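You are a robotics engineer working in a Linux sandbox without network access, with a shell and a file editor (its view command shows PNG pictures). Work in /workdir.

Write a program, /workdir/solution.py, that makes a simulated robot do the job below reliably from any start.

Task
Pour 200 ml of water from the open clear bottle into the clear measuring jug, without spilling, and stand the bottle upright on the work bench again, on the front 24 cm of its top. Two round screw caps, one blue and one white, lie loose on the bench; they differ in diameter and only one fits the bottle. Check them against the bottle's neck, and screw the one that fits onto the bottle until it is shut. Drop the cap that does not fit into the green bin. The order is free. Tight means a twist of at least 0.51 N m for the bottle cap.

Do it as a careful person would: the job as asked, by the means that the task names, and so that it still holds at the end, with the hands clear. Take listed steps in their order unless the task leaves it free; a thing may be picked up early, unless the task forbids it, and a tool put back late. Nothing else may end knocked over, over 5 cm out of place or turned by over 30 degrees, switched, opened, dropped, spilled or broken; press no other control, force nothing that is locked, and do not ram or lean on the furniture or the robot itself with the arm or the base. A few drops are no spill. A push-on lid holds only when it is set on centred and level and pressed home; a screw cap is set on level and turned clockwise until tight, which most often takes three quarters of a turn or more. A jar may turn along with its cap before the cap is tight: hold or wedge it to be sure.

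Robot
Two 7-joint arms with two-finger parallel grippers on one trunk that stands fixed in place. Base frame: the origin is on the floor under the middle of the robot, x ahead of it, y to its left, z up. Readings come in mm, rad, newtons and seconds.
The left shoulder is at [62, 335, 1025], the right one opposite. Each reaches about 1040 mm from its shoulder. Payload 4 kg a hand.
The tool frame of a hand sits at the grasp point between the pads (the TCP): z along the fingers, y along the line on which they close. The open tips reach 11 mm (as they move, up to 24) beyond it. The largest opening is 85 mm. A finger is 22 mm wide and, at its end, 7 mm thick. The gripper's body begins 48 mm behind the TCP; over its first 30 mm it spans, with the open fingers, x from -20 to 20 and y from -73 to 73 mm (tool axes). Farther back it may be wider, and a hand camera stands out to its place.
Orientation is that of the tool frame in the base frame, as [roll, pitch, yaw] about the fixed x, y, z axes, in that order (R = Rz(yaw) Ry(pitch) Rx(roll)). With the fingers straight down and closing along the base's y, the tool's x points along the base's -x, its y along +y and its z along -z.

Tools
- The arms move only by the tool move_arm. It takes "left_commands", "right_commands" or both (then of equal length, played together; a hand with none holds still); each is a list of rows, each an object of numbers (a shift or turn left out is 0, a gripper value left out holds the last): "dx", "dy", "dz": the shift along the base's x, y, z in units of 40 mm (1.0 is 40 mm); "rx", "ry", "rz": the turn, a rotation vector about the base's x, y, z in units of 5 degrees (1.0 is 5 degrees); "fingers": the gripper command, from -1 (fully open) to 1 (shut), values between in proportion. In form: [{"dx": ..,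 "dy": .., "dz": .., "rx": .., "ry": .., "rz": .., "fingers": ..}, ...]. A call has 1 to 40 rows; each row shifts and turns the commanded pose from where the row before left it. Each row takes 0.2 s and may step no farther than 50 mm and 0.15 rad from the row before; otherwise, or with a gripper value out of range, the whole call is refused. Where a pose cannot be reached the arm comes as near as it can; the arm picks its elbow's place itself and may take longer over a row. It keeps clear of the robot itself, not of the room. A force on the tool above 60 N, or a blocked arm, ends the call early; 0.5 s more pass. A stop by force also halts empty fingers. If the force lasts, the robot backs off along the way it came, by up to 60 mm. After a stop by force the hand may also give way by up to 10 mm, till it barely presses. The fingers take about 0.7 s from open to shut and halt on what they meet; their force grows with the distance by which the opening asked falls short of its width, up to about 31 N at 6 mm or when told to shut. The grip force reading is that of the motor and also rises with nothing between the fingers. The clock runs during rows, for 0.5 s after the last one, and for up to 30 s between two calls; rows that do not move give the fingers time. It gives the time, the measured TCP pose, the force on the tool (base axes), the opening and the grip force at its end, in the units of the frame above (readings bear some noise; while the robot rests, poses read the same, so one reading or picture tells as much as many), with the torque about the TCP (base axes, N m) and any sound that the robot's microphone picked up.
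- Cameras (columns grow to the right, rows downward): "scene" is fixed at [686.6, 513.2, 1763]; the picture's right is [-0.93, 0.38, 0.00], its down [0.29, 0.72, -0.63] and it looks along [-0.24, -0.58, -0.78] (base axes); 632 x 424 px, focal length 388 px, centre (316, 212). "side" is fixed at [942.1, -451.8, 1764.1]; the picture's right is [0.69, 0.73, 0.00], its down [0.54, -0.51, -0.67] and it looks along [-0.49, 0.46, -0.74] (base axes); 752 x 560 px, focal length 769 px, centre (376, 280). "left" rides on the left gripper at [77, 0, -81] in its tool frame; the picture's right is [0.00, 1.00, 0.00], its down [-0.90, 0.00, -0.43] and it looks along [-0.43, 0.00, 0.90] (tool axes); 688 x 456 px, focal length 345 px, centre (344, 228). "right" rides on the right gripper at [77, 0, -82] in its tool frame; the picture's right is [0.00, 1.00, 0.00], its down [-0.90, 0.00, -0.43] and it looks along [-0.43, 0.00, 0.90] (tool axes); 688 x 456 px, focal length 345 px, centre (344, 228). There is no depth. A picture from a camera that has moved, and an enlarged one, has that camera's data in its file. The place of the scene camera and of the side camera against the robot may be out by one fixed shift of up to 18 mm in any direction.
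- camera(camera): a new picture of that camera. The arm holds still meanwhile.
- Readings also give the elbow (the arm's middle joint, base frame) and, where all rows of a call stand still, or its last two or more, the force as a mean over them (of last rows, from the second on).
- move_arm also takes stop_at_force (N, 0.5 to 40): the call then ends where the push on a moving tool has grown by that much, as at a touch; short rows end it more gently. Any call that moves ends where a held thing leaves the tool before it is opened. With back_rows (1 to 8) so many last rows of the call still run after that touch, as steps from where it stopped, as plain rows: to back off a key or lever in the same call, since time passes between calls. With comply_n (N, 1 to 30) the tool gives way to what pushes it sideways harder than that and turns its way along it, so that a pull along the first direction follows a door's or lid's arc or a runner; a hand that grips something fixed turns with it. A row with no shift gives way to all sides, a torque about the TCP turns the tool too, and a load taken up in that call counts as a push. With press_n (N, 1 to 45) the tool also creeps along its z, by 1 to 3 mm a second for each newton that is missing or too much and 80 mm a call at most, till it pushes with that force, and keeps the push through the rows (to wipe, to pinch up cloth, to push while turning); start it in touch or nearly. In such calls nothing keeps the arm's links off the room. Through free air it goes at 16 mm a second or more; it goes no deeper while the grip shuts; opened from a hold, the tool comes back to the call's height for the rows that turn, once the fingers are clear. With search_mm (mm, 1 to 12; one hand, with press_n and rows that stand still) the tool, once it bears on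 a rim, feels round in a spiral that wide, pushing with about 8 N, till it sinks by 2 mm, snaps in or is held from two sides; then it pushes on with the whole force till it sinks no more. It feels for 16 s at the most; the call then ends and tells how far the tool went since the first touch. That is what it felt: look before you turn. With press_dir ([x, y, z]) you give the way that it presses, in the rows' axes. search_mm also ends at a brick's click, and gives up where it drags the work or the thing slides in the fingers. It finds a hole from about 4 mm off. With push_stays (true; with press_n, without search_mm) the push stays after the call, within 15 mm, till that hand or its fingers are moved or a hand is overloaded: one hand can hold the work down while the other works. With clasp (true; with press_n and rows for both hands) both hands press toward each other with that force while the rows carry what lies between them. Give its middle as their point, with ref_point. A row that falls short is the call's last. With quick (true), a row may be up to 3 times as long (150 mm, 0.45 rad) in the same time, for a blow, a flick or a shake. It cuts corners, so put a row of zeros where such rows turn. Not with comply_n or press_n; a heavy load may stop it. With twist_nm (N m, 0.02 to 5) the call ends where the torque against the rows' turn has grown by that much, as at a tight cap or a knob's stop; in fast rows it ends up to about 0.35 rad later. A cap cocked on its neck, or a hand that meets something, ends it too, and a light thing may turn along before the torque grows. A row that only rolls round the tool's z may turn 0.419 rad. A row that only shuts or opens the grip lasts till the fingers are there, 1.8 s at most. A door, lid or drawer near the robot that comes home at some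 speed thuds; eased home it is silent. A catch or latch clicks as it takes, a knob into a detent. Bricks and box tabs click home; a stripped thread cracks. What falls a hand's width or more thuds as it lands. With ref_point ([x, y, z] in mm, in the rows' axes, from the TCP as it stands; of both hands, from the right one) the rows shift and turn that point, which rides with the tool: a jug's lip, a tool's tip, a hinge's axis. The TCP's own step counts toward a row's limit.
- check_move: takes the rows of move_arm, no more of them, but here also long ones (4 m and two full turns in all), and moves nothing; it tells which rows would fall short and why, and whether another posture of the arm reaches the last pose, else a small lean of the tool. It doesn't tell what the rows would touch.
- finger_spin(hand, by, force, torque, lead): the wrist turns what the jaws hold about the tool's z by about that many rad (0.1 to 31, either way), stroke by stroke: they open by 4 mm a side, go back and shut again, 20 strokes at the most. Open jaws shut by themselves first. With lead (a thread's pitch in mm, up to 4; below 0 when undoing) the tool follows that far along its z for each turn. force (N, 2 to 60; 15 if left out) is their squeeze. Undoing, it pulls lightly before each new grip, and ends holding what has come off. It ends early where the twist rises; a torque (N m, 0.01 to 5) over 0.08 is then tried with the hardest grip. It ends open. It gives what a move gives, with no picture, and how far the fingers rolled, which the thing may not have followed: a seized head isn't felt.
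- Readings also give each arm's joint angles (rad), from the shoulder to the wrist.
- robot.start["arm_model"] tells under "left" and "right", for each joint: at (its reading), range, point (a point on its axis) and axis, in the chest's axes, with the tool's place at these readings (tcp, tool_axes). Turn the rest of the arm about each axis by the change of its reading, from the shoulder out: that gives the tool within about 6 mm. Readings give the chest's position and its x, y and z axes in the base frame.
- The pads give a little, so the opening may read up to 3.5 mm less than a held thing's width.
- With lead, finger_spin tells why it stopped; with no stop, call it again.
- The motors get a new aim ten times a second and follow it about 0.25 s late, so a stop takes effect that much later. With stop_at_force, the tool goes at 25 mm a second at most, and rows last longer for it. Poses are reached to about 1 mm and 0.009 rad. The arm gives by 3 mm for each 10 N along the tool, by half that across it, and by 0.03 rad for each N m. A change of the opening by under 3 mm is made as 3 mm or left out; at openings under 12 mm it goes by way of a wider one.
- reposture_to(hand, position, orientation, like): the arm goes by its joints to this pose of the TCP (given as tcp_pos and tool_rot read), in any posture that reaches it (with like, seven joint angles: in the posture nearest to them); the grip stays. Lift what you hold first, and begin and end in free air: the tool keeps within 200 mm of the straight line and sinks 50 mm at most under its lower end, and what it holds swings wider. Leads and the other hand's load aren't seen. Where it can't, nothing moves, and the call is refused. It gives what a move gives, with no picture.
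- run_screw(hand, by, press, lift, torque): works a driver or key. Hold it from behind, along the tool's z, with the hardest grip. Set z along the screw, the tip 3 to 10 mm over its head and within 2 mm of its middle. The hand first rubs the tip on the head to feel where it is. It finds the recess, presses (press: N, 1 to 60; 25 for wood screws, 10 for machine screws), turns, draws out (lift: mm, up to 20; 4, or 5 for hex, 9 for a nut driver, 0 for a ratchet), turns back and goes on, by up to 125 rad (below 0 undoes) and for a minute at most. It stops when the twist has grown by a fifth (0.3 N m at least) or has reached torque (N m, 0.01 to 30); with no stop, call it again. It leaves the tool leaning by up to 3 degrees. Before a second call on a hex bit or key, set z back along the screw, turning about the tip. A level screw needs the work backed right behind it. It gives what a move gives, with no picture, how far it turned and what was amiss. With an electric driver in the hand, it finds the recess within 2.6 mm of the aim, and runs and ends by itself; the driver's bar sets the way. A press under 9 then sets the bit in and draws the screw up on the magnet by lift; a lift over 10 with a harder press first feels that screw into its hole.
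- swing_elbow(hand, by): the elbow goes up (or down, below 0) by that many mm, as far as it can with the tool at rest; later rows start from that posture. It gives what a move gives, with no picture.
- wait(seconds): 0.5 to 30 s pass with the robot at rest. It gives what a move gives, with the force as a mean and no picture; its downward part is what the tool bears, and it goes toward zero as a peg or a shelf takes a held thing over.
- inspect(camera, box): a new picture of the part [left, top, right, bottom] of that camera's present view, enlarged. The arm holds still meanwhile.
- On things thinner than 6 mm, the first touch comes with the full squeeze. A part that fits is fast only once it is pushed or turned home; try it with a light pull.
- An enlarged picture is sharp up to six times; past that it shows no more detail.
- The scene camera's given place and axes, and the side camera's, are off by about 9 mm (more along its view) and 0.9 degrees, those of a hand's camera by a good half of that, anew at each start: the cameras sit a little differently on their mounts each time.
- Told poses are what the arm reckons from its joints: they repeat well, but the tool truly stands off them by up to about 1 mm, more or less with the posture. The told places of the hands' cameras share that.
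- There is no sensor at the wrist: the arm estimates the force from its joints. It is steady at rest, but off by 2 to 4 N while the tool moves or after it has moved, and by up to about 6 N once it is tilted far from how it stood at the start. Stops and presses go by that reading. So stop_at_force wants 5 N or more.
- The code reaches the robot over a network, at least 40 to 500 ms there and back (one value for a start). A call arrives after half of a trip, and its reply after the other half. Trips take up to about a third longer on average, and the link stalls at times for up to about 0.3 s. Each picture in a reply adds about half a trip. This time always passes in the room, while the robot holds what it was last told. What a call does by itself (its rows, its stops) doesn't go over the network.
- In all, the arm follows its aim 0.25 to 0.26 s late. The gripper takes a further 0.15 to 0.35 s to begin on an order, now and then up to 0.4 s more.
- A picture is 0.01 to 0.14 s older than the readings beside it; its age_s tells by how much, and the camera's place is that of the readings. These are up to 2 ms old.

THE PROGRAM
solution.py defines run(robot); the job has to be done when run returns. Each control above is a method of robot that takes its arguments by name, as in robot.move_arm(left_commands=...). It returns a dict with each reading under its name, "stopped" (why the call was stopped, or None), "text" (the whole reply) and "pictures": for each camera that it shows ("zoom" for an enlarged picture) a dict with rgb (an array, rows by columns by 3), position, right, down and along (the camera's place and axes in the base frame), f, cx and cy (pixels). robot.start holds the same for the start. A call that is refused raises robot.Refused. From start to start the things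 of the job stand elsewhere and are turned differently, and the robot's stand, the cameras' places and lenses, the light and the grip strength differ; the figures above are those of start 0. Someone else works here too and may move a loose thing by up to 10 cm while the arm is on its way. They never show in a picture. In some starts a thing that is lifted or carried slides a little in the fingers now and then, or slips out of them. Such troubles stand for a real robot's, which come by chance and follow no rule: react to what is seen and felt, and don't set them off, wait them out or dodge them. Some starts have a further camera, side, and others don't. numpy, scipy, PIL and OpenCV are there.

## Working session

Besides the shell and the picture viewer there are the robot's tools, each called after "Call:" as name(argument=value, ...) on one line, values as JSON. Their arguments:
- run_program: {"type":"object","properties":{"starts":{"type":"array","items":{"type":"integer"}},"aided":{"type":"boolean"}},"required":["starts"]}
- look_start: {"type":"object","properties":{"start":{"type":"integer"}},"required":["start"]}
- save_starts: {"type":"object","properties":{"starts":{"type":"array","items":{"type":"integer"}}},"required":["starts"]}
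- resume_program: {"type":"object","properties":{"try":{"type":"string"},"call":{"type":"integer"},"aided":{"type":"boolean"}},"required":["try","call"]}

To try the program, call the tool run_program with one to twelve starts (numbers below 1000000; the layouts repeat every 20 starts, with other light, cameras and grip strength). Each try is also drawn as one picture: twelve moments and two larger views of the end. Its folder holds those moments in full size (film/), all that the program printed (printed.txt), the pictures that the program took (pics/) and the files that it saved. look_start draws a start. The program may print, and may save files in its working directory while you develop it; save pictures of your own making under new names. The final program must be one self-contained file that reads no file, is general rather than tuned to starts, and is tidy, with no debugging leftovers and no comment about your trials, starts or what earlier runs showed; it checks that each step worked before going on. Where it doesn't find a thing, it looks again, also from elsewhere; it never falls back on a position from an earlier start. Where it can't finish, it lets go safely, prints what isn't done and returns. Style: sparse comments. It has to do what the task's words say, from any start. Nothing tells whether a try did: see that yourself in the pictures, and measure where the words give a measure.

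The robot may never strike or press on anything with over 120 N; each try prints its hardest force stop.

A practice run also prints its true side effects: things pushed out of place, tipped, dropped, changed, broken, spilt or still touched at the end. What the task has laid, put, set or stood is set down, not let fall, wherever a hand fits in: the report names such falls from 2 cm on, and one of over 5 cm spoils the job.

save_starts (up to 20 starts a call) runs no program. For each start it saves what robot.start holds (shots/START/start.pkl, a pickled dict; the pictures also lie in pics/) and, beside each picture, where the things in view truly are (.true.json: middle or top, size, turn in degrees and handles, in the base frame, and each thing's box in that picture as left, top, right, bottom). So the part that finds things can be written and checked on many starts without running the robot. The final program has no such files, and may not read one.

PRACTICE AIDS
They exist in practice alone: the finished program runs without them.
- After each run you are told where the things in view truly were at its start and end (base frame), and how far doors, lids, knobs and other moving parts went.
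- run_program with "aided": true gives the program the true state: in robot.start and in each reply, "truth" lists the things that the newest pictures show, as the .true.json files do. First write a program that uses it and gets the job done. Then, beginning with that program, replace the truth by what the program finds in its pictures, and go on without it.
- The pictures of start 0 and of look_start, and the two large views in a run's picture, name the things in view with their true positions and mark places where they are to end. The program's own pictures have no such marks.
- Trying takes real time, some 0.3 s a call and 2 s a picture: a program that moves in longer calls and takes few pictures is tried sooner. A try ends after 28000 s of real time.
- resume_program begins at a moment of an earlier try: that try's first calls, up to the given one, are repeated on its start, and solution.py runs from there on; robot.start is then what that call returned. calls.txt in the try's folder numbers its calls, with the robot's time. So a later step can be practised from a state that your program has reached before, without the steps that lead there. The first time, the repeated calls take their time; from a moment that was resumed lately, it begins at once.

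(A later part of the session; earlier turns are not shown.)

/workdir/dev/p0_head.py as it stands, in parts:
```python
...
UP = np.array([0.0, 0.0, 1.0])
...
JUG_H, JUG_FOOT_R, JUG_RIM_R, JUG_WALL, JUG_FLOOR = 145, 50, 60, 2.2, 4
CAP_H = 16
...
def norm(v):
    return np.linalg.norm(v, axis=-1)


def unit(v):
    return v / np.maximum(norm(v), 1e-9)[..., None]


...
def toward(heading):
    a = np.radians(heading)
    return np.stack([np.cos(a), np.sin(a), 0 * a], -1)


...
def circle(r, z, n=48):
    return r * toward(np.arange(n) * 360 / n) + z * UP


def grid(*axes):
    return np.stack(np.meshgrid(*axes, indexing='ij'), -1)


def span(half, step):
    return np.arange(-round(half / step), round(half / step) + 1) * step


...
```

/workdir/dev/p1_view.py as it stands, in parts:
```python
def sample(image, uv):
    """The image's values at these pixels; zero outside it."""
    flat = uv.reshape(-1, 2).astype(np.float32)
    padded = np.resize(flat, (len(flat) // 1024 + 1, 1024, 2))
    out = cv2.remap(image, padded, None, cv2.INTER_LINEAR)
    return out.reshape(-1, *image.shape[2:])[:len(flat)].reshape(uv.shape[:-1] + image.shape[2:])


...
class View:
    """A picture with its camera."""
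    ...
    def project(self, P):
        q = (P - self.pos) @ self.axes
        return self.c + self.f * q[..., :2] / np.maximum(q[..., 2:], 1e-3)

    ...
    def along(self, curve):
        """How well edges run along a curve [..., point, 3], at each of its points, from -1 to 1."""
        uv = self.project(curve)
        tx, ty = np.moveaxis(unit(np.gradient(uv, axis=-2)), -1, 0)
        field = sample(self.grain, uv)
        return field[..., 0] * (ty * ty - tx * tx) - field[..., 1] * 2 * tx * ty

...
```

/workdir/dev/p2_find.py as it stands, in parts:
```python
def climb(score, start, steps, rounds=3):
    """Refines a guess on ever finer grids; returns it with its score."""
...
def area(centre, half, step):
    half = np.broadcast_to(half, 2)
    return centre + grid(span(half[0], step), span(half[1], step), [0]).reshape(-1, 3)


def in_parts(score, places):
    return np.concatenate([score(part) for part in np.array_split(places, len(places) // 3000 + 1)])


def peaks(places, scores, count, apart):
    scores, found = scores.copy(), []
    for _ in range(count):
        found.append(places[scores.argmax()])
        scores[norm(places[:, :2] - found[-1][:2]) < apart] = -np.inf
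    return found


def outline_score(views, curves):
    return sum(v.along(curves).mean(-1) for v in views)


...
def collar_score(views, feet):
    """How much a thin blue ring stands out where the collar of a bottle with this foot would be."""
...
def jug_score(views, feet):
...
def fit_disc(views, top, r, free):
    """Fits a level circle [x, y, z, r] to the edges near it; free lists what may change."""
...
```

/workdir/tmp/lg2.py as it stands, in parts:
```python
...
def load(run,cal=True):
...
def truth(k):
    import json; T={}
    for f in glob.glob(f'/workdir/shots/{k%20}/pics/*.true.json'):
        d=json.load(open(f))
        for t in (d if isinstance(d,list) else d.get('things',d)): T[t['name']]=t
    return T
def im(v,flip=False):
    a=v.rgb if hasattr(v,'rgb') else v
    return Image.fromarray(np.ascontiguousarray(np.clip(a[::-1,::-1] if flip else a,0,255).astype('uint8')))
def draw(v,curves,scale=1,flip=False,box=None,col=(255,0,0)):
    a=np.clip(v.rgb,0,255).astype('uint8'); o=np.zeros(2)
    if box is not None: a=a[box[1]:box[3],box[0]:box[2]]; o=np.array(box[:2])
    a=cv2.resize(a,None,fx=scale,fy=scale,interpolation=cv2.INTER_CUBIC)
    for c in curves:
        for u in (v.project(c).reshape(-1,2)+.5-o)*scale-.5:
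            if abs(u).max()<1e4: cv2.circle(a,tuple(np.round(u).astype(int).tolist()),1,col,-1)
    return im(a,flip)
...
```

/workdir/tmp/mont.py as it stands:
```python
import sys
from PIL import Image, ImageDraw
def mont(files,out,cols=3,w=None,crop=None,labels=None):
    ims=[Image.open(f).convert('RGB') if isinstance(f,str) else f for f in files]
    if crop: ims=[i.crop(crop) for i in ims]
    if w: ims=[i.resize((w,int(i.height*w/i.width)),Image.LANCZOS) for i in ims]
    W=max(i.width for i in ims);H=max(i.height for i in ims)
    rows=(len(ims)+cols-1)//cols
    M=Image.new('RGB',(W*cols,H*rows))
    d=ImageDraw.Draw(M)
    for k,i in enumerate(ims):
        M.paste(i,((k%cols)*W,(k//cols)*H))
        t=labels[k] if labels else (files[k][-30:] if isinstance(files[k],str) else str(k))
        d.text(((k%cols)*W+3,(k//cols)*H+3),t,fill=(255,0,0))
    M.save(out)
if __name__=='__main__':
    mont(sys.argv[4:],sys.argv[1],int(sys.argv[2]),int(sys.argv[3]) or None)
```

Call:
run_program(starts=[0], aided=true)

```text
start 0: the program ran to its end; ended at 44 s after 11 calls; force stops 0; side effects: none; picture: runs/007_start0/film.png
truly, at the start (base frame, mm): water bottle middle [589.0, -1.0, 979.0], turned 41.0 degrees; measuring jug middle [587.0, -279.0, 952.0], turned -86.0 degrees; bench front edge top [500.0, -100.0, 880.0], turned 180.0 degrees; canister cap middle [480.0, -80.0, 888.0], turned 180.0 degrees; passed bin middle [657.0, 162.0, 910.0], turned 44.0 degrees; bottle cap middle [480.0, 120.0, 888.0], turned 180.0 degrees
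truly, at the end (base frame, mm): water bottle middle [589.0, -1.0, 979.0], turned 41.0 degrees; measuring jug middle [587.0, -279.0, 952.0], turned -86.0 degrees; bench front edge top [500.0, -100.0, 880.0], turned 180.0 degrees; canister cap middle [480.0, -80.0, 888.0], turned 180.0 degrees; passed bin middle [657.0, 162.0, 910.0], turned 44.0 degrees; bottle cap middle [480.0, 120.0, 888.0], turned 180.0 degrees; tester power switch middle [697.0, -390.0, 966.0], turned to 0.0 degrees (shut 0.0, open 90.0); green start button middle [695.0, -210.0, 961.0], slid to -0.0 (shut 0.0, open 4.0); rework bin middle [730.0, 335.0, 910.0], turned 180.0 degrees
truly, parts that move: tester power switch turns from 0 (shut) to 90 (open) degrees: 0 at the start, 0 to 0 on the way, 0 at the end; green start button slides from 0 (shut) to 4 (open) mm: -0 at the start, -0 to -0 on the way, -0 at the end; yellow read button slides from 0 (shut) to 4 (open) mm: -0 at the start, -0 to -0 on the way, -0 at the end
{'stopped': None, 'text': 'every row is in reach', 'every row is in reach': ''}
{'stopped': None, 'text': 'left hand would fall short: row 2 (row 2: joint 6 at its end (1 is at the shoulder); short by 407.0 mm and 0.0 rad; no clear posture reaches the last pose from here)', 'left hand would fall short': 'row 2 (row 2: joint 6 at its end (1 is at the shoulder); short by 407.0 mm and 0.0 rad; no clear posture reaches the last pose from here)'}
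{'stopped': None, 'text': 'left hand would fall short: row 1 (row 1: joint 6, 7 at its end (1 is at the shoulder); short by 2.0 mm and 0.628 rad; another posture of the arm reaches the last pose)', 'left hand would fall short': 'row 1 (row 1: joint 6, 7 at its end (1 is at the shoulder); short by 2.0 mm and 0.628 rad; another posture of the arm reaches the last pose)'}
{'stopped': None, 'text': 'every row is in reach', 'every row is in reach': ''}
{'stopped': None, 'text': 'left hand would fall short: row 1 (row 1: joint 6 at its end (1 is at the shoulder); short by 81.0 mm and 0.0 rad; no clear posture reaches the last pose from here; it does with the tool turned by [-0.524, 0.0, 0.0] rad about the base axes)', 'left hand would fall short': 'row 1 (row 1: joint 6 at its end (1 is at the shoulder); short by 81.0 mm and 0.0 rad; no clear posture reaches the last pose from here; it does with the tool turned by [-0.524, 0.0, 0.0] rad about the base axes)'}
1.8
[0.3 0.  0.1] [-0.  0.  0.]
repost t 15.6 left [480.3, 200.0, 1190.1] F [0.2, 1.9, -0.4] w 85.2 0.0 q [-0.379, 0.297, 0.091, 1.894, 1.812, -1.648, -0.918] elbow [173.0, 380.9, 1427.0]
[-0.1  0.1 -0.2] [ 0.  0. -0.]
repost t 28.1 left [429.9, 280.1, 1199.8] F [-0.3, -0.5, -0.1] w 85.2 0.1 q [0.035, 0.162, -0.119, 1.189, 0.016, 1.791, 2.993] elbow [126.9, 333.1, 1439.8]
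[-0.1  0.3  0.2] [ 0. -0.  0.]
repost t 35.8 right [449.9, -99.7, 1190.2] F [2.0, 1.0, 1.0] w 85.2 0.0 q [1.918, -0.969, 1.155, 2.11, 0.199, 0.328, 0.681] elbow [186.0, -650.0, 1268.1]
[ 0.1 -0.5  0. ] [-0.  0. -0.]
repost t 43.5 right [430.1, -300.5, 1200.0] F [-0.7, 1.9, -0.5] w 85.2 0.0 q [0.108, 0.152, 0.044, 1.199, -0.009, 1.789, 3.074] elbow [123.9, -329.1, 1441.0]
```

```bash
cd /workdir; cat > tmp/j1.py <<'E'
exec(open('tmp/lg2.py').read())
runs=[r[5:] for r in sorted(glob.glob('runs/00[456]*'))]
cache={}
for r in runs:
    s,l,o=load(r); vs=o['start']+o['survey'][:8]
    cache[r]=[dict(rgb=v.rgb.astype('uint8'),f=v.f,cx=v.c[0]+.5,cy=v.c[1]+.5,position=v.pos,right=v.axes[:,0],down=v.axes[:,1],along=v.axes[:,2]) for v in vs]
pickle.dump(cache,open('tmp/survey.pkl','wb'))
I=[]
for r in ('004_start3','005_start4','005_start8','006_start12'):
    T=truth(int(r[9:])); j=T['measuring jug']; f=np.r_[j['centre'][:2],880]-14.5*toward(j['yaw']); u=toward(j['yaw']); w=np.cross(UP,u)
    for k in (5,7,9):
        v=View(cache[r][k]); uv=v.project(f+np.r_[circle(110,0),circle(110,145)]); lo=np.maximum(uv.min(0),0).astype(int); hi=np.minimum(uv.max(0),[688,456]).astype(int)
        v.rgb=np.clip((v.rgb-v.rgb[lo[1]:hi[1],lo[0]:hi[0]].mean())*1.8+128,0,255)
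        C=[np.linspace(f+a*u+b*w+30*UP,f+a*u+b*w+138*UP,8) for a in (90,101) for b in (-10,10)]
        I.append(draw(v,C,2,box=np.r_[lo,hi]))
mont(I,'tmp/m1.png',3,600)
E
python3 tmp/j1.py
```

```text
(no output)
```

View /workdir/tmp/m1.png

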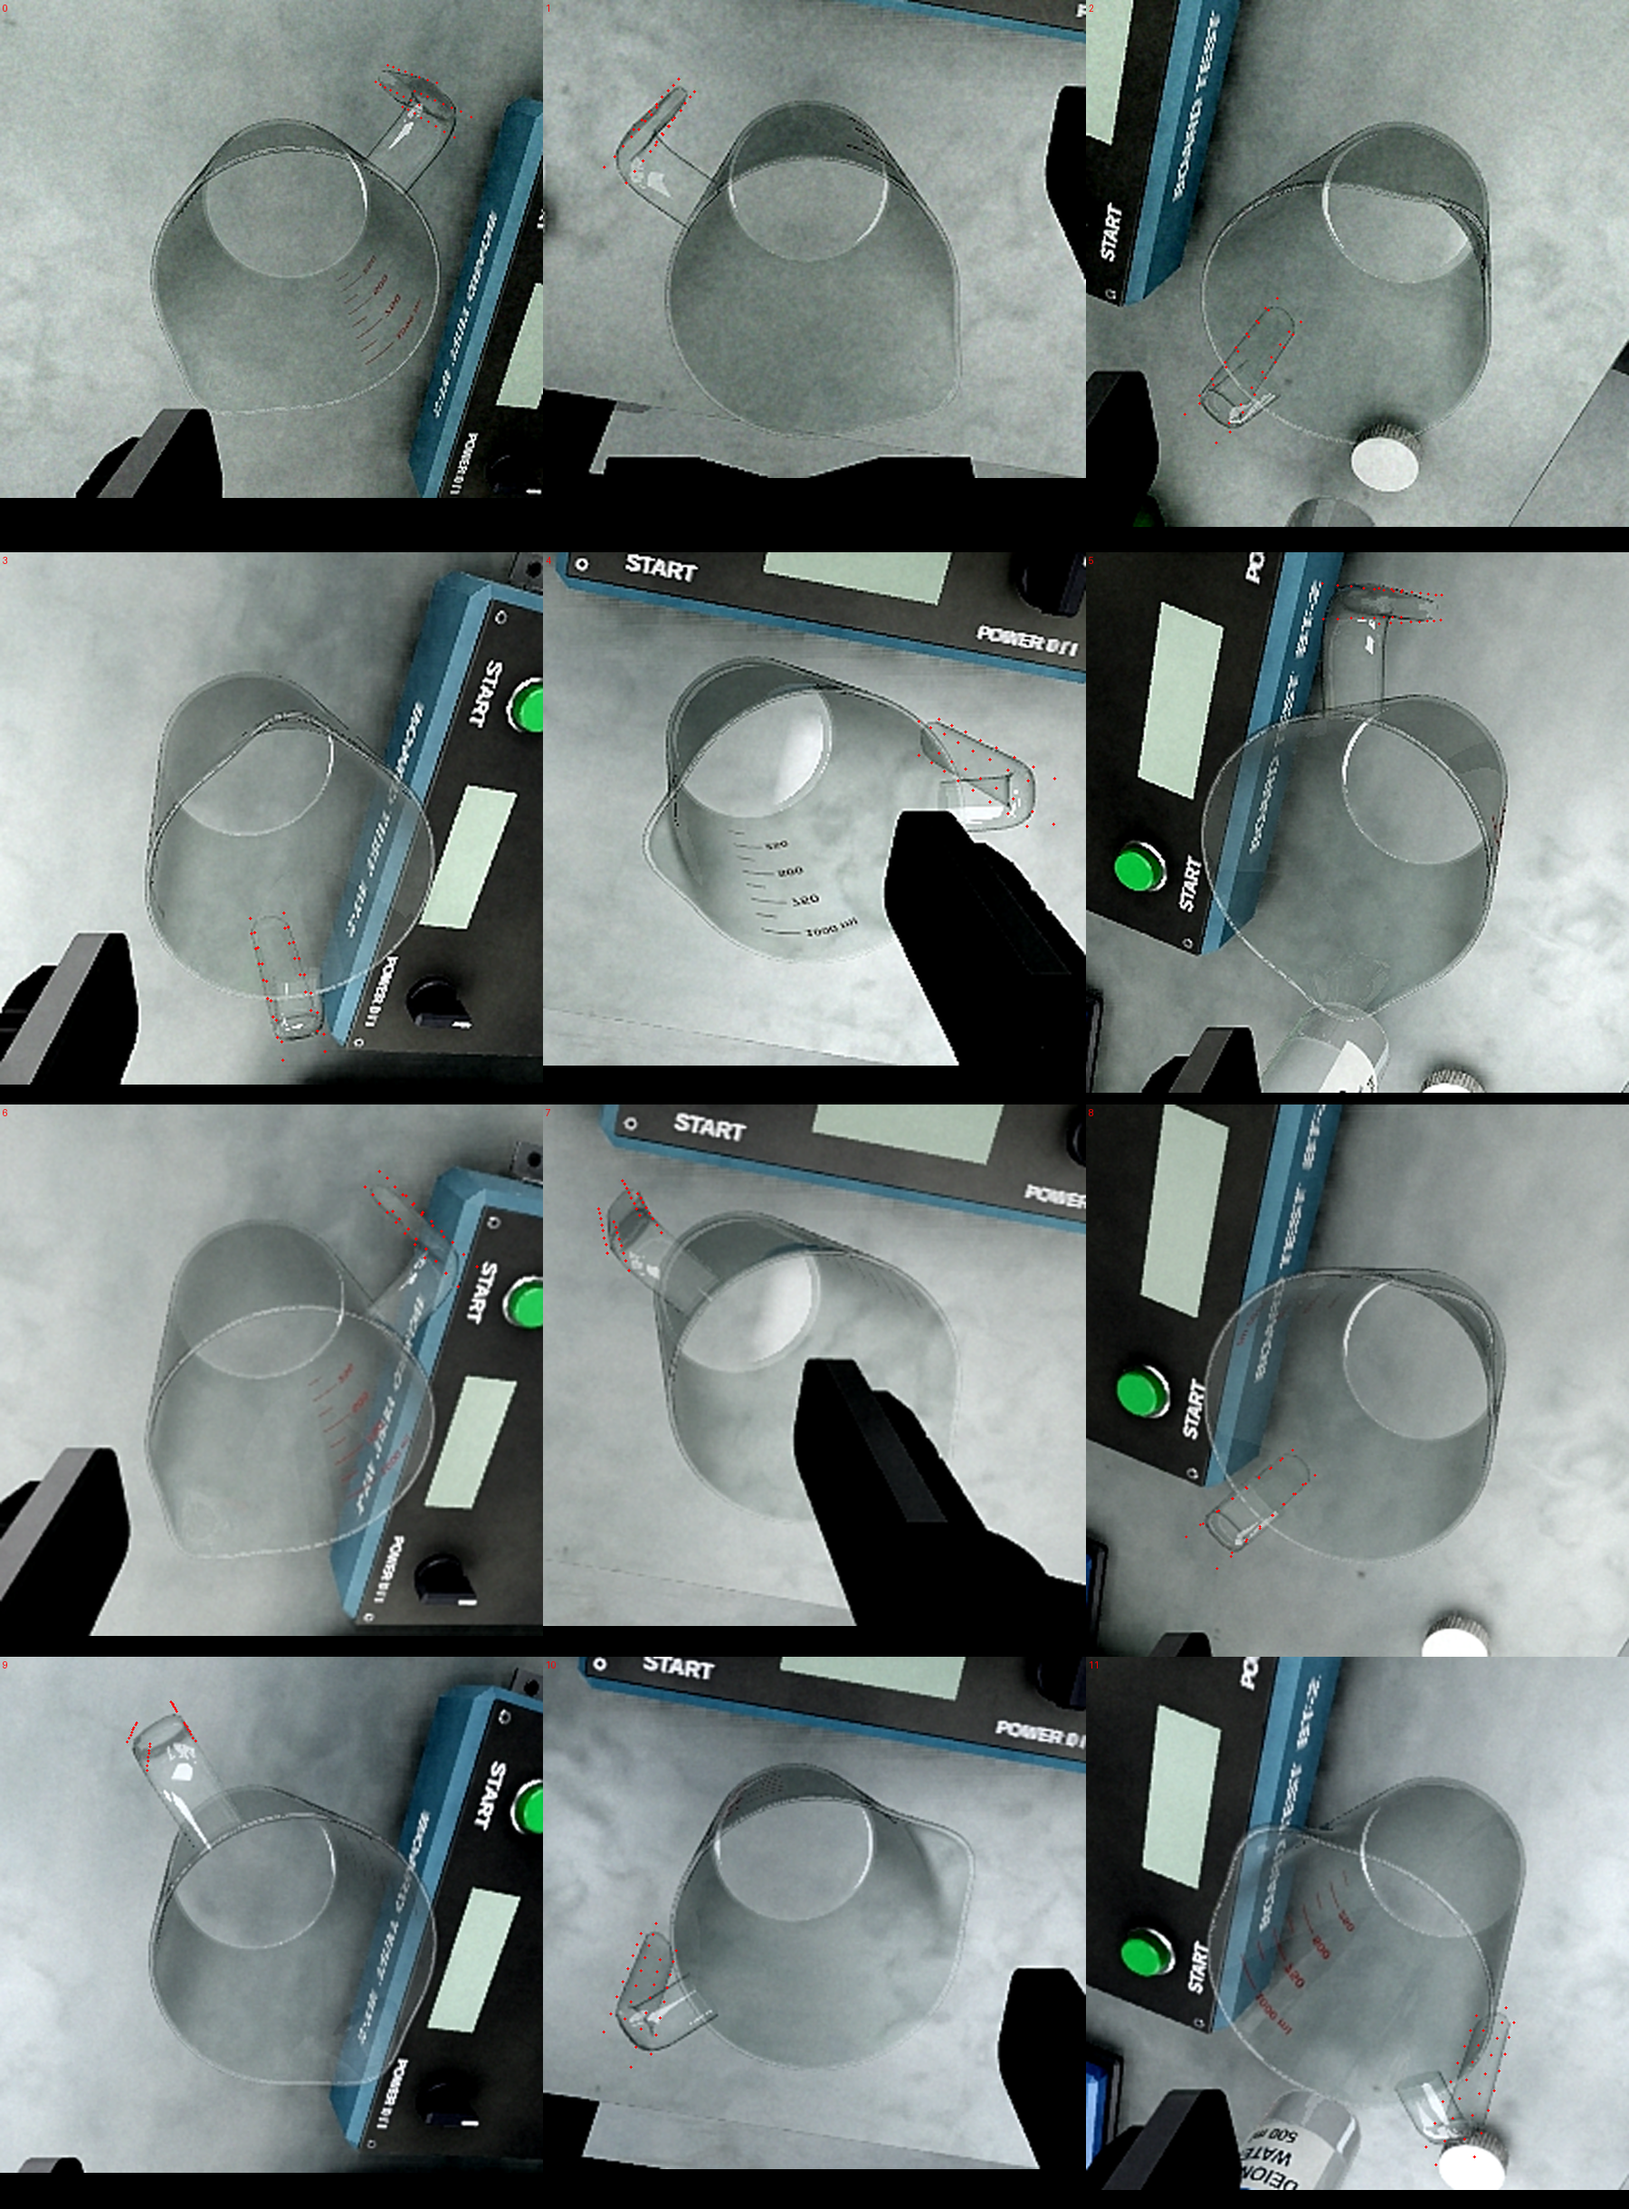

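```bash
cd /workdir; cat > tmp/j2.py <<'E'
exec(open('tmp/lg2.py').read())
cache=pickle.load(open('tmp/survey.pkl','rb'))
def handle_scores(views, foot, yaws):
    out, across = toward(yaws)[:, None], toward(yaws + 90)[:, None]
    lines = [np.linspace(a, b, 8) for w in (-10, 10) for a, b in (((64, w, 133), (86, w, 133)), ((95, w, 45), (95, w, 120)))]
    lines += [np.linspace((-54, w*24, JUG_H), (-68, w*7, JUG_H), 8) for w in (-1,1)]
    return [outline_score(views, foot + out * line[:, :1] + across * line[:, 1:2] + UP * line[:, 2:]) for line in lines]
def edge_scores(views, z, xs):
    return outline_score(views, grid(xs, span(300, 10), [z])[:, :, 0])
def cap_score(views, feet, name):
    top = feet[:, None] + CAP_H * UP
    total = 0
    for v in views:
        tone = v.blue if name=='blue' else np.log(v.rgb.min(2)+12)
        inside = sample(tone, v.project(top + circle(14, 0, 12))); outside = sample(tone, v.project(top + circle(34, 0, 12)))
        total = total + np.clip((np.percentile(inside,20,axis=-1) - np.median(outside, -1))/(0.5 if name=='blue' else 0.08), 0, 1) * np.maximum(*[v.along(top + circle(r, 0, 24)).mean(-1) for r in (20.5, 23.5)])
    return total
for r,pics in cache.items():
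    vs=[View(p) for p in pics]; T=truth(int(r[9:])); j=T['measuring jug']; f=np.r_[j['centre'][:2],880]-14.5*toward(j['yaw'])
    f,_=climb(lambda q:jug_score(vs,q),f,(1.5,1.5,1.5))
    yaws=np.arange(0,360,2.); S=np.array(handle_scores(vs,f,yaws)); 
    o=r
    for s in (S[[0,2]].sum(0),S[[1,3]].sum(0),S[4:].sum(0),S.sum(0)):
        k=s.argmax(); far=abs((yaws-yaws[k]+180)%360-180)>25
        o+=f" | {(yaws[k]-j['yaw']+180)%360-180:4.0f} {s[k]:.1f} {s[far].max():.1f}"
    xs=np.arange(230,600,1.); e=edge_scores(vs,880,xs); k=e.argmax()
    o+=f" | edge {xs[k]-T['bench front edge']['top'][0]+120} {e[k]:.1f} {e[abs(xs-xs[k])>15].max():.1f}"
    A=area(np.array([560,0,880.]),(200,380),3); zs=[f[2]]
    for n,tn in (('blue','bottle cap'),('white','canister cap')):
        t0=time.time(); g=lambda q:cap_score(vs,q,n); sc=in_parts(g,A); pk=peaks(A,sc,2,30); res=[climb(g,p,(1.5,1.5,2)) for p in pk]
        top,rad=fit_disc(vs,res[0][0]+16*UP,22,[0,1,2,3]); zs.append(top[2]-16)
        o+=f" | {n} {(top-T[tn]['centre']-8*UP).round(1)} r{rad:.1f} {res[0][1]:.1f} {res[1][1]:.1f} {time.time()-t0:.1f}s"
    b,_=climb(lambda q:collar_score(vs,q),T['water bottle']['centre']-99*UP,(1.5,1.5,1.5)); zs.append(b[2])
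    print(o,np.round(np.array(zs)-880,1))
E
python3 tmp/j2.py
```

```text
004_start1 |  -89 5.4 4.8 |   -1 5.0 2.3 |    1 5.1 3.2 |   -1 14.6 5.2 | edge -4.0 6.4 1.3 | blue [-0.2 -0.5  0.7] r20.7 7.9 1.6 2.4s | white [ 0.  -0.3  0.9] r24.0 8.0 1.6 4.0s [1.3 0.7 0.9 2.2]
004_start10 |    3 4.2 2.1 |    1 2.9 2.9 |   -3 3.8 2.8 |    3 9.5 4.0 | edge -3.0 4.0 2.0 | blue [-0.   0.4 -2. ] r20.7 7.6 1.9 2.3s | white [-0.2 -0.1 -0.9] r23.9 7.1 2.2 4.1s [-3.4 -2.  -0.9  1. ]
004_start3 |   -1 6.7 1.1 |    1 6.7 1.7 |  107 3.5 3.0 |    1 15.6 3.9 | edge -4.0 5.6 1.1 | blue [-0.8  0.6  0.8] r20.5 6.5 2.5 2.1s | white [-0.9  0.9  1.1] r23.8 4.3 1.7 4.0s [-1.7  0.8  1.1  2. ]
004_start7 |    0 5.4 3.2 |   -2 5.4 3.0 |    0 5.4 3.4 |    0 15.9 4.8 | edge -4.0 4.6 1.3 | blue [ 0.2 -0.1 -1.1] r20.7 7.3 2.4 2.1s | white [ 0.1  0.3 -1.3] r24.2 5.0 1.8 4.1s [-2.1 -1.1 -1.3  1.8]
005_start0 |    2 5.5 3.2 |  -12 3.5 1.2 |    0 5.7 5.6 |    2 13.7 4.5 | edge -4.0 5.8 2.0 | blue [-0.9 -0.7 -0.7] r20.6 7.5 2.5 2.1s | white [-0.4 -0.6 -1.1] r24.0 6.7 1.5 4.1s [-2.6 -0.7 -1.1  1.1]
005_start1 |   -1 5.2 4.6 |   -1 6.2 2.2 |    1 4.5 2.8 |   -1 15.7 4.8 | edge -4.0 6.6 2.1 | blue [-0.3 -0.5  0.7] r20.7 7.9 1.4 2.1s | white [-0.  -0.5  0.9] r24.0 8.0 1.5 4.3s [0.4 0.7 0.9 2.6]
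005_start2 |    1 3.5 1.5 |    1 6.2 1.8 |   -1 5.5 4.5 |    1 14.6 6.2 | edge -3.0 5.6 2.1 | blue [ 0.6 -0.7 -1.6] r20.7 7.6 1.0 2.1s | white [ 0.4 -0.5 -0.9] r24.0 6.2 1.4 4.4s [-0.9 -1.6 -0.9  0.6]
005_start4 |  152 3.5 3.5 |   -2 2.6 2.0 |   -2 5.6 5.2 |    0 11.2 5.0 | edge -3.0 5.8 2.1 | blue [ 0.7 -0.4  0.8] r20.6 7.6 1.3 2.2s | white [ 0.8 -0.2  0.4] r23.9 5.8 1.8 4.2s [-1.7  0.8  0.4  2.4]
005_start5 |    0 10.5 3.4 |    0 6.1 1.9 |    0 6.1 4.3 |    0 22.6 6.5 | edge -3.0 6.1 2.2 | blue [-0.  -0.3  0.1] r20.7 6.8 1.4 2.4s | white [ 0.1 -0.1 -0.2] r23.9 6.3 2.1 4.7s [ 1.3  0.1 -0.2  1.5]
005_start8 |   -1 7.8 2.7 |   -1 4.2 2.5 |  121 4.6 3.5 |   -1 15.2 5.8 | edge -3.0 6.3 2.0 | blue [-0.3 -0.6 -0.1] r20.6 7.5 3.0 2.6s | white [-0.1 -0.3  0.4] r23.8 8.2 1.2 4.6s [ 0.9 -0.1  0.4  1.3]
006_start0 |    2 5.5 3.4 |  -12 3.6 1.0 | -110 5.8 5.8 |    2 13.5 4.7 | edge -4.0 5.7 2.1 | blue [-0.9 -0.8 -0.6] r20.5 7.5 1.3 2.4s | white [-0.4 -0.6 -1.1] r24.1 6.6 1.5 4.3s [-2.5 -0.6 -1.1  0.9]
006_start12 |   -1 8.6 4.5 |   -1 8.2 1.1 |    3 6.2 4.7 |   -1 22.6 5.0 | edge -3.0 6.0 2.0 | blue [ 0.3 -1.1  1. ] r20.7 6.7 1.5 2.4s | white [ 0.4 -0.6  1.1] r23.8 6.0 1.3 5.2s [0.9 1.  1.1 2.4]
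```

```bash
cd /workdir; for r in runs/005_start*; do echo $r; grep -E "^ t " $r/printed.txt | cut -c1-200 | awk 'NR==2||NR==3||NR==5||NR==6||NR==7'; done; grep -hE "^(repost|holds|in bin|touch|gripped)" runs/006_start*/printed.txt | cut -c1-220
```

```text
runs/005_start0
 t 17.6 right [488.8, -395.8, 976.2] F [2.6, 2.0, 0.1] w 85.2 0.1 q [-0.045, 0.494, 0.918, 2.037, -1.206, 1.424, -0.703] elbow [264.1, -347.0, 1392.9]
 t 27.2 left [519.6, 129.4, 1175.6] F [0.6, 1.0, 1.7] w 85.2 0.0 q [-0.075, 0.206, 0.168, 2.086, 1.513, -1.29, -0.871] elbow [147.1, 342.0, 1436.0]
 t 34.0 left [588.7, -1.5, 981.0] F [0.8, 0.4, 1.6] w 69.1 30.6 q [0.176, 0.754, 0.026, 2.056, 0.998, -1.22, -0.291] elbow [343.9, 284.9, 1331.9]
 t 43.7 left [648.1, -171.2, 1102.7] F [1.3, 0.3, -2.4] w 69.1 30.6 q [1.571, 1.016, 1.206, 1.684, -0.283, -0.398, 0.515] elbow [68.9, -31.1, 1242.0]
 t 130.3 left [588.8, -0.0, 980.9] F [0.9, 1.8, 1.5] w 69.1 30.6 q [0.035, 0.766, -0.168, 2.049, 1.016, -1.114, -0.218] elbow [351.1, 325.0, 1328.9]
runs/005_start1
 t 17.5 right [516.1, -440.0, 975.9] F [0.1, -1.3, 1.4] w 85.2 0.0 q [-0.143, 0.588, 0.887, 1.874, -1.215, 1.506, -0.742] elbow [294.0, -372.0, 1372.1]
 t 26.2 left [572.6, 54.4, 1176.3] F [1.1, 2.1, 4.5] w 85.2 0.2 q [0.079, 0.297, 0.079, 1.948, 1.379, -1.091, -0.901] elbow [183.9, 326.1, 1427.0]
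 t 33.1 left [641.8, -75.9, 980.1] F [0.6, 0.7, 0.0] w 71.2 36.7 q [0.295, 0.826, -0.007, 1.815, 0.922, -1.058, -0.398] elbow [358.1, 244.9, 1310.1]
 t 42.7 left [675.7, -214.1, 1102.6] F [0.2, -1.4, -2.5] w 71.2 37.0 q [1.534, 1.15, 1.311, 1.491, -0.103, -0.258, 0.202] elbow [83.8, -56.0, 1190.9]
 t 144.8 left [642.3, -75.7, 979.9] F [-0.3, 3.1, 4.0] w 71.2 35.2 q [0.298, 0.827, 0.0, 1.817, 0.916, -1.065, -0.393] elbow [358.1, 244.0, 1308.7]
runs/005_start2
 t 18.3 right [459.2, -330.2, 975.8] F [0.6, -3.0, 3.6] w 85.2 0.0 q [0.176, 0.372, 1.004, 2.225, -1.222, 1.292, -0.703] elbow [217.0, -310.9, 1415.1]
 t 28.4 left [515.9, 185.0, 1176.1] F [-0.2, 3.1, 1.2] w 85.2 0.0 q [-0.183, 0.229, 0.237, 2.051, 1.616, -1.431, -0.881] elbow [154.0, 352.9, 1433.9]
 t 35.6 left [584.8, 53.7, 979.7] F [-1.7, 2.8, 0.1] w 69.6 31.1 q [0.059, 0.752, 0.065, 2.082, 1.133, -1.3, -0.302] elbow [347.0, 318.0, 1332.2]
 t 46.4 left [535.3, -54.1, 1102.2] F [0.2, 1.9, -2.5] w 69.6 30.7 q [1.609, 0.585, 0.887, 2.224, -0.504, -0.848, 1.033] elbow [59.0, 92.9, 1373.1]
 t 144.4 left [583.7, 54.5, 982.2] F [-0.2, 3.4, 1.0] w 68.9 28.3 q [0.089, 0.744, 0.106, 2.087, 1.131, -1.321, -0.318] elbow [345.0, 310.1, 1334.2]
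runs/005_start4
 t 17.6 right [483.5, -419.0, 976.4] F [0.1, -1.2, -1.8] w 85.2 0.2 q [-0.106, 0.518, 0.92, 1.993, -1.176, 1.471, -0.689] elbow [270.9, -359.9, 1387.9]
 t 26.2 left [499.8, 42.1, 1175.7] F [1.6, 0.3, 2.3] w 85.2 0.0 q [0.113, 0.15, 0.059, 2.155, 1.318, -1.058, -0.819] elbow [124.0, 328.0, 1440.9]
 t 33.1 left [568.4, -87.5, 980.2] F [1.4, 0.3, 1.4] w 69.6 31.9 q [0.358, 0.761, -0.033, 2.04, 0.773, -1.131, -0.223] elbow [333.9, 232.9, 1329.9]
 t 42.5 left [642.9, -193.5, 1103.0] F [0.5, -1.8, -2.3] w 69.6 32.5 q [1.614, 1.103, 1.314, 1.628, -0.15, -0.311, 0.279] elbow [52.8, -48.0, 1209.0]
 t 135.6 left [568.1, -87.6, 980.4] F [1.7, 1.1, 3.0] w 69.6 31.6 q [0.232, 0.778, -0.211, 2.035, 0.771, -1.049, -0.127] elbow [348.1, 268.1, 1325.8]
runs/005_start5
 t 16.6 right [491.0, -345.0, 976.9] F [-0.2, -0.9, -1.1] w 85.2 0.1 q [0.103, 0.426, 0.918, 2.119, -1.241, 1.311, -0.759] elbow [237.9, -318.9, 1406.0]
 t 25.5 left [530.1, 122.5, 1175.7] F [-1.3, 1.6, 0.8] w 85.2 0.0 q [-0.051, 0.22, 0.162, 2.059, 1.497, -1.262, -0.883] elbow [151.8, 340.0, 1435.0]
 t 31.9 left [600.2, -8.6, 980.3] F [-3.2, 4.5, 0.5] w 71.3 32.8 q [0.18, 0.77, 0.019, 2.009, 1.004, -1.203, -0.314] elbow [348.9, 283.0, 1327.0]
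 t 41.3 left [650.6, -120.0, 1103.1] F [-1.6, 2.0, -0.4] w 71.3 32.8 q [1.553, 0.983, 1.253, 1.826, -0.07, -0.536, 0.335] elbow [76.2, -23.2, 1253.0]
 t 133.7 left [600.4, -7.5, 980.2] F [-1.2, 1.6, 3.7] w 71.3 32.4 q [0.213, 0.77, 0.066, 2.011, 0.998, -1.23, -0.332] elbow [347.9, 272.9, 1327.1]
runs/005_start8
 t 18.7 right [481.9, -416.7, 976.4] F [0.7, 2.5, 1.6] w 85.3 0.1 q [0.003, 0.593, 1.117, 2.014, -1.23, 1.592, -0.628] elbow [300.1, -338.1, 1370.0]
 t 27.6 left [487.4, 98.7, 1175.6] F [-0.4, -2.2, -0.1] w 85.3 0.1 q [-0.028, 0.126, 0.117, 2.183, 1.461, -1.206, -0.848] elbow [113.0, 337.1, 1442.0]
 t 34.2 left [557.2, -32.3, 980.3] F [-2.3, -2.2, -1.7] w 71.3 40.1 q [0.255, 0.737, 0.002, 2.138, 0.88, -1.225, -0.209] elbow [335.0, 264.0, 1335.9]
 t 43.9 left [641.5, -190.9, 1102.6] F [-1.2, -2.4, -1.5] w 71.3 40.0 q [1.587, 1.026, 1.199, 1.641, -0.368, -0.354, 0.586] elbow [63.8, -33.1, 1237.0]
 t 143.2 left [557.0, -32.2, 980.2] F [-0.5, -1.4, 2.9] w 71.3 39.8 q [0.204, 0.74, -0.066, 2.135, 0.883, -1.189, -0.18] elbow [339.1, 277.7, 1336.1]
gripped t 40.3 left [480.3, -78.4, 906.1] F [0.6, -0.6, 1.7] w 47.2 30.7 q [0.951, 0.782, 0.372, 1.176, -0.274, 1.232, -0.588] elbow [238.2, 91.0, 1322.0]
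in bin t 51.5 left [657.2, 163.6, 922.4] F [-0.6, -0.5, -0.1] w 47.2 30.3 q [0.377, 0.85, 0.262, 0.962, -0.202, 1.356, 0.644] elbow [356.9, 219.0, 1301.1]
repost t 68.1 right [485.8, -73.5, 1199.1] F [2.4, 0.3, -0.2] w 85.2 0.1 q [0.01, -0.173, -0.353, 2.264, 0.768, -0.374, -0.719] elbow [-14.0, -336.9, 1439.1]
holds t 75.8 right [588.9, -0.8, 964.0] F [2.7, -0.3, 1.8] w 70.8 30.9 q [0.065, 0.791, -0.614, 2.253, -0.037, -1.1, 0.45] elbow [357.0, -317.0, 1323.0]
holds t 84.0 right [509.2, -9.2, 964.1] F [1.7, -0.6, 0.0] w 70.8 30.6 q [0.161, 0.782, -0.646, 2.48, -0.15, -1.36, 0.449] elbow [350.9, -290.0, 1325.9]
gripped t 96.8 left [480.5, 122.3, 906.2] F [-1.3, -0.2, 1.1] w 41.5 30.8 q [0.885, 0.572, 0.658, 1.663, -0.391, 1.04, -1.672] elbow [212.0, 155.2, 1376.1]
touch t 112.9 left [508.7, -3.7, 1104.3] F [0.0, -1.2, 0.4] w 41.5 30.6 q [1.087, 0.901, 1.592, 0.817, -1.056, 2.019, -3.063] elbow [226.1, 40.1, 1280.9]
gripped t 42.7 left [479.9, -28.4, 906.2] F [-0.6, -2.2, 2.6] w 47.2 38.6 q [0.935, 0.709, 0.419, 1.333, -0.29, 1.159, -0.487] elbow [228.0, 112.1, 1342.7]
in bin t 55.0 left [645.6, 216.3, 922.2] F [-0.8, -2.5, 2.9] w 47.2 39.1 q [0.384, 0.798, 0.419, 1.101, -0.307, 1.302, 0.192] elbow [343.0, 222.0, 1317.0]
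repost t 72.3 right [493.7, -70.5, 1198.4] F [0.7, -2.6, 0.4] w 85.2 0.1 q [0.079, -0.145, -0.3, 2.248, 0.724, -0.363, -0.672] elbow [-1.9, -340.9, 1440.8]
holds t 81.1 right [596.4, 1.0, 965.4] F [-0.1, -2.9, 1.2] w 70.9 39.6 q [-0.115, 0.929, -0.897, 2.222, -0.115, -1.093, 0.726] elbow [390.9, -376.0, 1281.1]
holds t 90.1 right [509.4, 39.7, 965.4] F [0.3, -2.7, 3.0] w 70.9 39.4 q [0.127, 0.93, -0.927, 2.375, -0.309, -1.408, 0.709] elbow [393.2, -294.9, 1280.1]
gripped t 104.0 left [480.5, 171.5, 906.0] F [0.5, 0.0, 1.5] w 41.6 39.8 q [0.834, 0.541, 0.712, 1.737, -0.408, 1.012, -1.539] elbow [213.0, 171.1, 1383.0]
touch t 121.5 left [510.5, 42.0, 1102.8] F [-1.2, -1.0, 1.9] w 40.8 39.6 q [1.101, 0.871, 1.627, 0.965, -0.993, 1.977, -3.061] elbow [218.2, 45.0, 1291.0]
```

```bash
cd /workdir; cat > tmp/j3.py <<'E'
exec(open('tmp/lg2.py').read())
I=[]
for r in ('005_start4','005_start1','005_start8'):
    s,l,o=load(r)
    for t in ('bottle_l','bottle_near','held'): 
        v=o[t][0]; b=v.truth['water bottle']['centre']-99*UP
        I.append(draw(v,[b+circle(21,180.5,24)]))
    I.append(im(o['pouring'][1]))
s,l,o=load('006_start12')
for t in ('bottle_r','held_r','over neck','touch'): I.append(im(o[t][0]))
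mont(I,'tmp/m1.png',4,500)
E
python3 tmp/j3.py
```

```text
(no output)
```

View /workdir/tmp/m1.png

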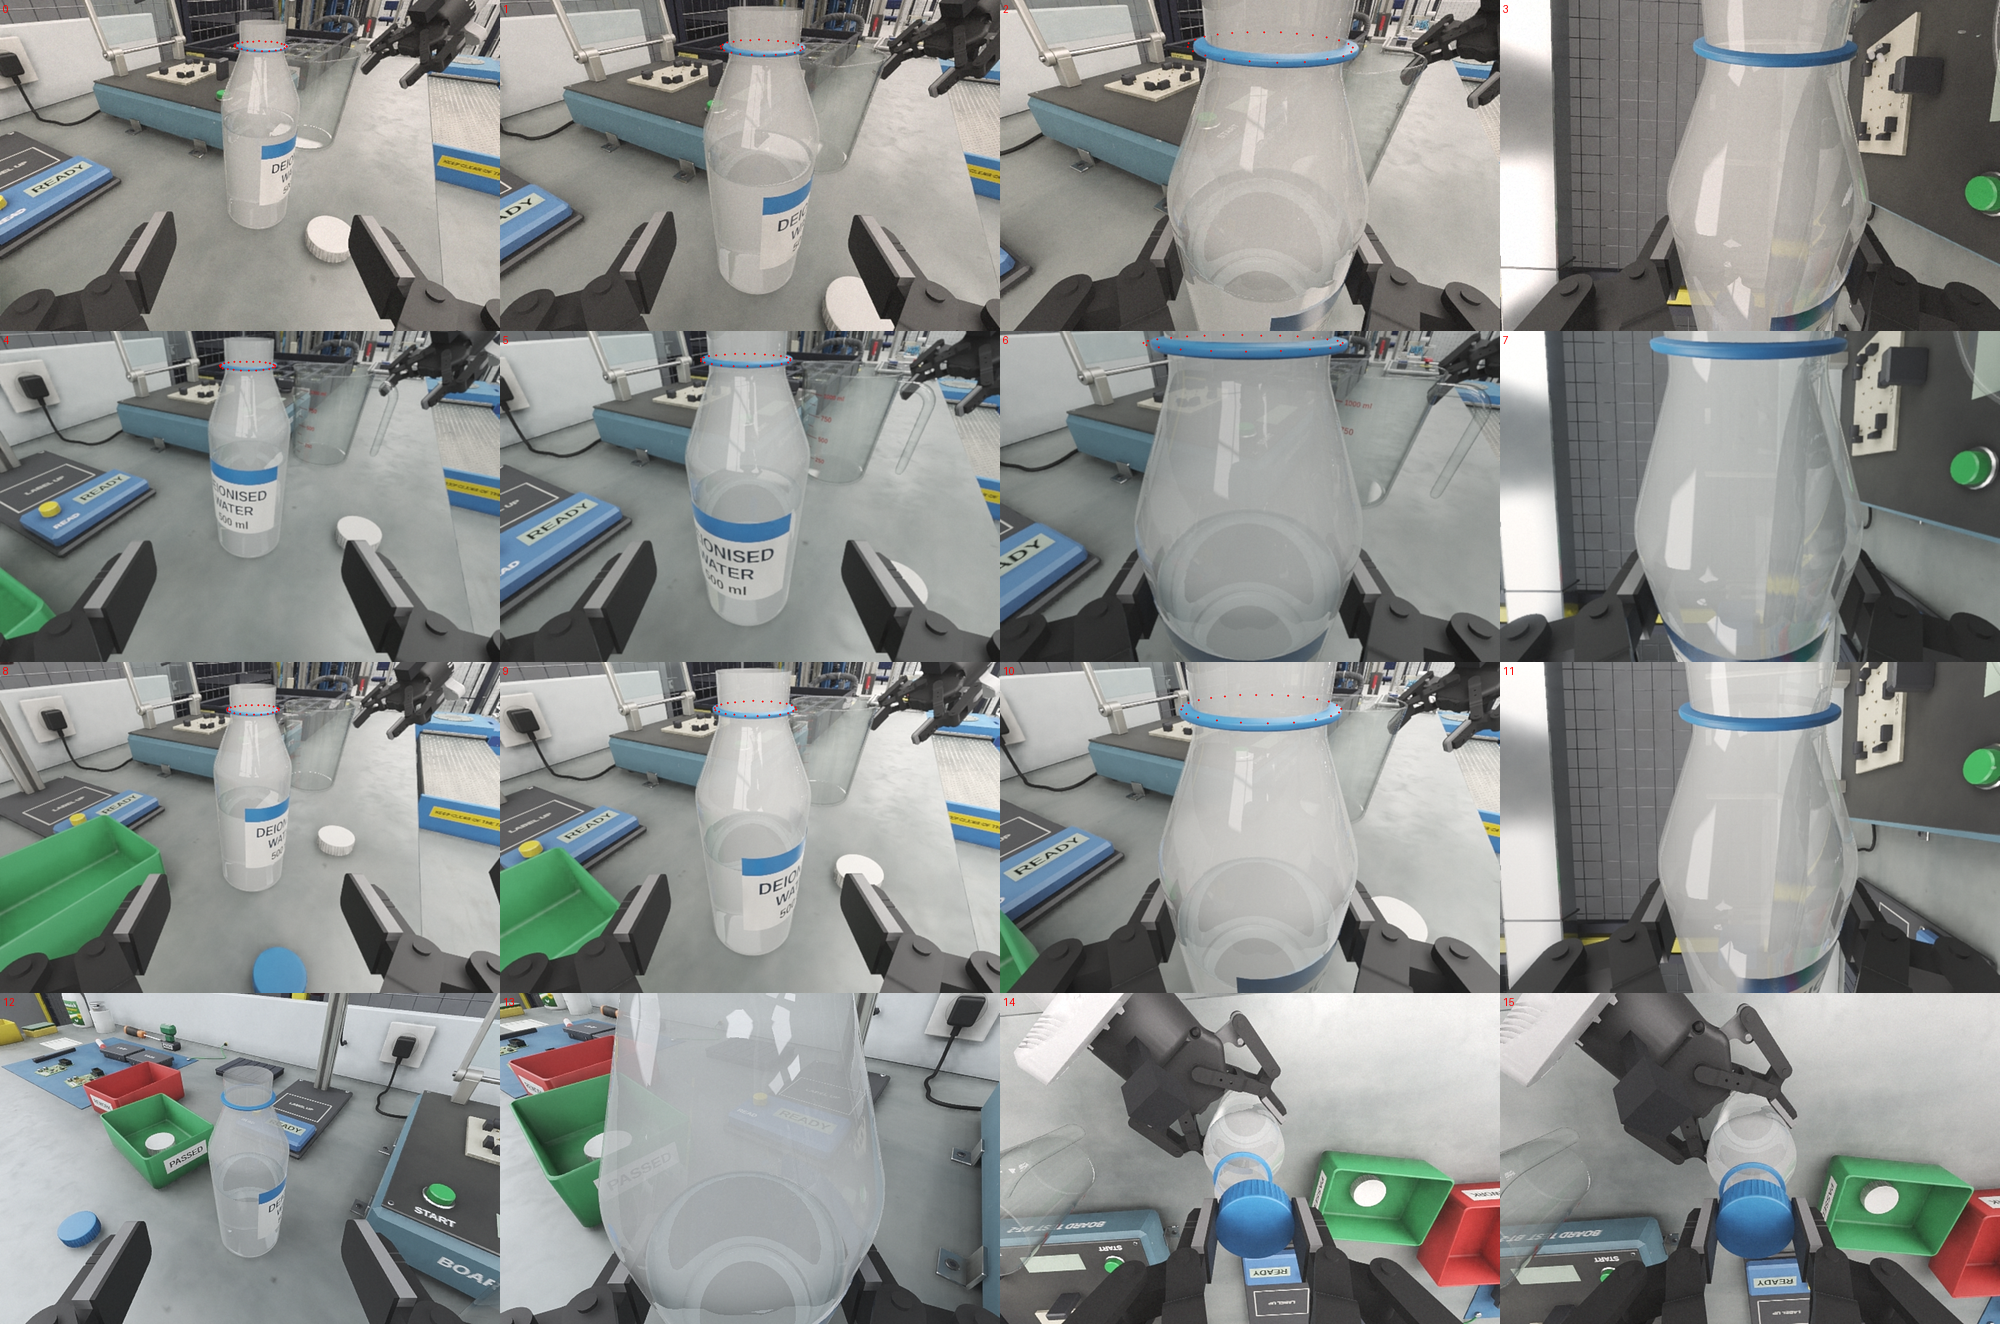

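```bash
cd /workdir; cat > tmp/j4.py <<'E'
exec(open('tmp/lg2.py').read())
def cs(views, feet, R, Z, k=0.22):
    ring = feet[:, None] + circle(R, Z, 32); total = 0
    for v in views:
        uv = v.project(ring); t = unit(np.gradient(uv, axis=-2))
        aside = t[..., ::-1] * [1, -1] * (v.f / norm(ring - v.pos))[..., None]
        b=[sample(v.blue, uv + aside*mm) for mm in (-5,-1.3,0,1.3,5)]
        total = total + np.maximum(np.mean(b[1:4],0) - np.maximum(b[0],b[4]), -0.2).mean(-1)
    return total
D=[]
for r in ('005_start0','005_start4','005_start1','005_start8','005_start5','006_start0','006_start12'):
    s,l,o=load(r)
    for t in ('bottle_l','bottle_near','held','bottle_r','over neck'):
        if t in o and o[t]: v=o[t][0]; D.append((r,t,[v],v.truth['water bottle']['centre']-99*UP))
    v=o['survey'][0]; D.append((r,'survey',o['survey'][:8],v.truth['water bottle']['centre']-99*UP))
for R in (18.5,19,19.5,20,20.5):
    print(R,[ round(float(sum(climb(lambda f:cs(vs,f,R,Z),b,(.7,.7,0),2)[1]/len(vs) for r,t,vs,b in D)),2) for Z in (178,179,180,181,182)])
for r,t,vs,b in D:
    f,sc=climb(lambda f:cs(vs,f,19.7,180),b,(1.5,1.5,0)); print(r,t,(f-b).round(1),round(sc/len(vs),2))
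E
python3 tmp/j4.py
```

```text
18.5 [7.47, 10.43, 12.39, 11.9, 9.55]
19 [7.28, 10.18, 12.27, 12.01, 10.02]
19.5 [7.06, 9.78, 11.91, 11.66, 10.05]
20 [6.61, 9.25, 11.31, 10.97, 9.58]
20.5 [6.01, 8.58, 10.51, 10.03, 8.78]
005_start0 bottle_l [-0.9 -2.3  0. ] 0.4
005_start0 bottle_near [-1.3 -2.1  0. ] 0.4
005_start0 held [-1.3 -0.2  0. ] 0.39
005_start0 bottle_r [1.4 3.1 0. ] 0.57
005_start0 survey [-0.4 -0.2  0. ] 0.21
005_start4 bottle_l [ 0.2 -3.8  0. ] 0.39
005_start4 bottle_near [ 0.8 -3.6  0. ] 0.38
005_start4 held [ 0.4 -2.2  0. ] 0.38
005_start4 bottle_r [7. 7. 0.] 0.47
005_start4 survey [-1.5 -2.2  0. ] 0.11
005_start1 bottle_l [ 2.1 -6.5  0. ] 0.36
005_start1 bottle_near [ 1.4 -3.2  0. ] 0.34
005_start1 held [-0.2 -3.4  0. ] 0.47
005_start1 bottle_r [3.8 7.  0. ] 0.58
005_start1 survey [-0.4 -0.5  0. ] 0.11
005_start8 bottle_l [ 1.1 -2.1  0. ] 0.4
005_start8 bottle_near [ 1.9 -1.3  0. ] 0.4
005_start8 held [-0.2  0.8  0. ] 0.38
005_start8 bottle_r [2.8 5.7 0. ] 0.5
005_start8 survey [-0.6  0.2  0. ] 0.21
005_start5 bottle_l [-3.4  3.7  0. ] 0.33
005_start5 bottle_near [-2.  -0.4  0. ] 0.37
005_start5 held [-2.4 -0.8  0. ] 0.49
005_start5 bottle_r [4. 7. 0.] 0.67
005_start5 survey [ 0.4 -0.9  0. ] 0.14
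006_start0 bottle_r [0.6 0.6 0. ] 0.59
006_start0 over neck [ 0.4 -1.3  0. ] 0.41
006_start0 survey [-0.6 -0.2  0. ] 0.22
006_start12 bottle_r [-1.5 -0.8  0. ] 0.61
006_start12 over neck [ 1.5 -0.2  0. ] 0.52
006_start12 survey [-1.3 -0.6  0. ] 0.13
```

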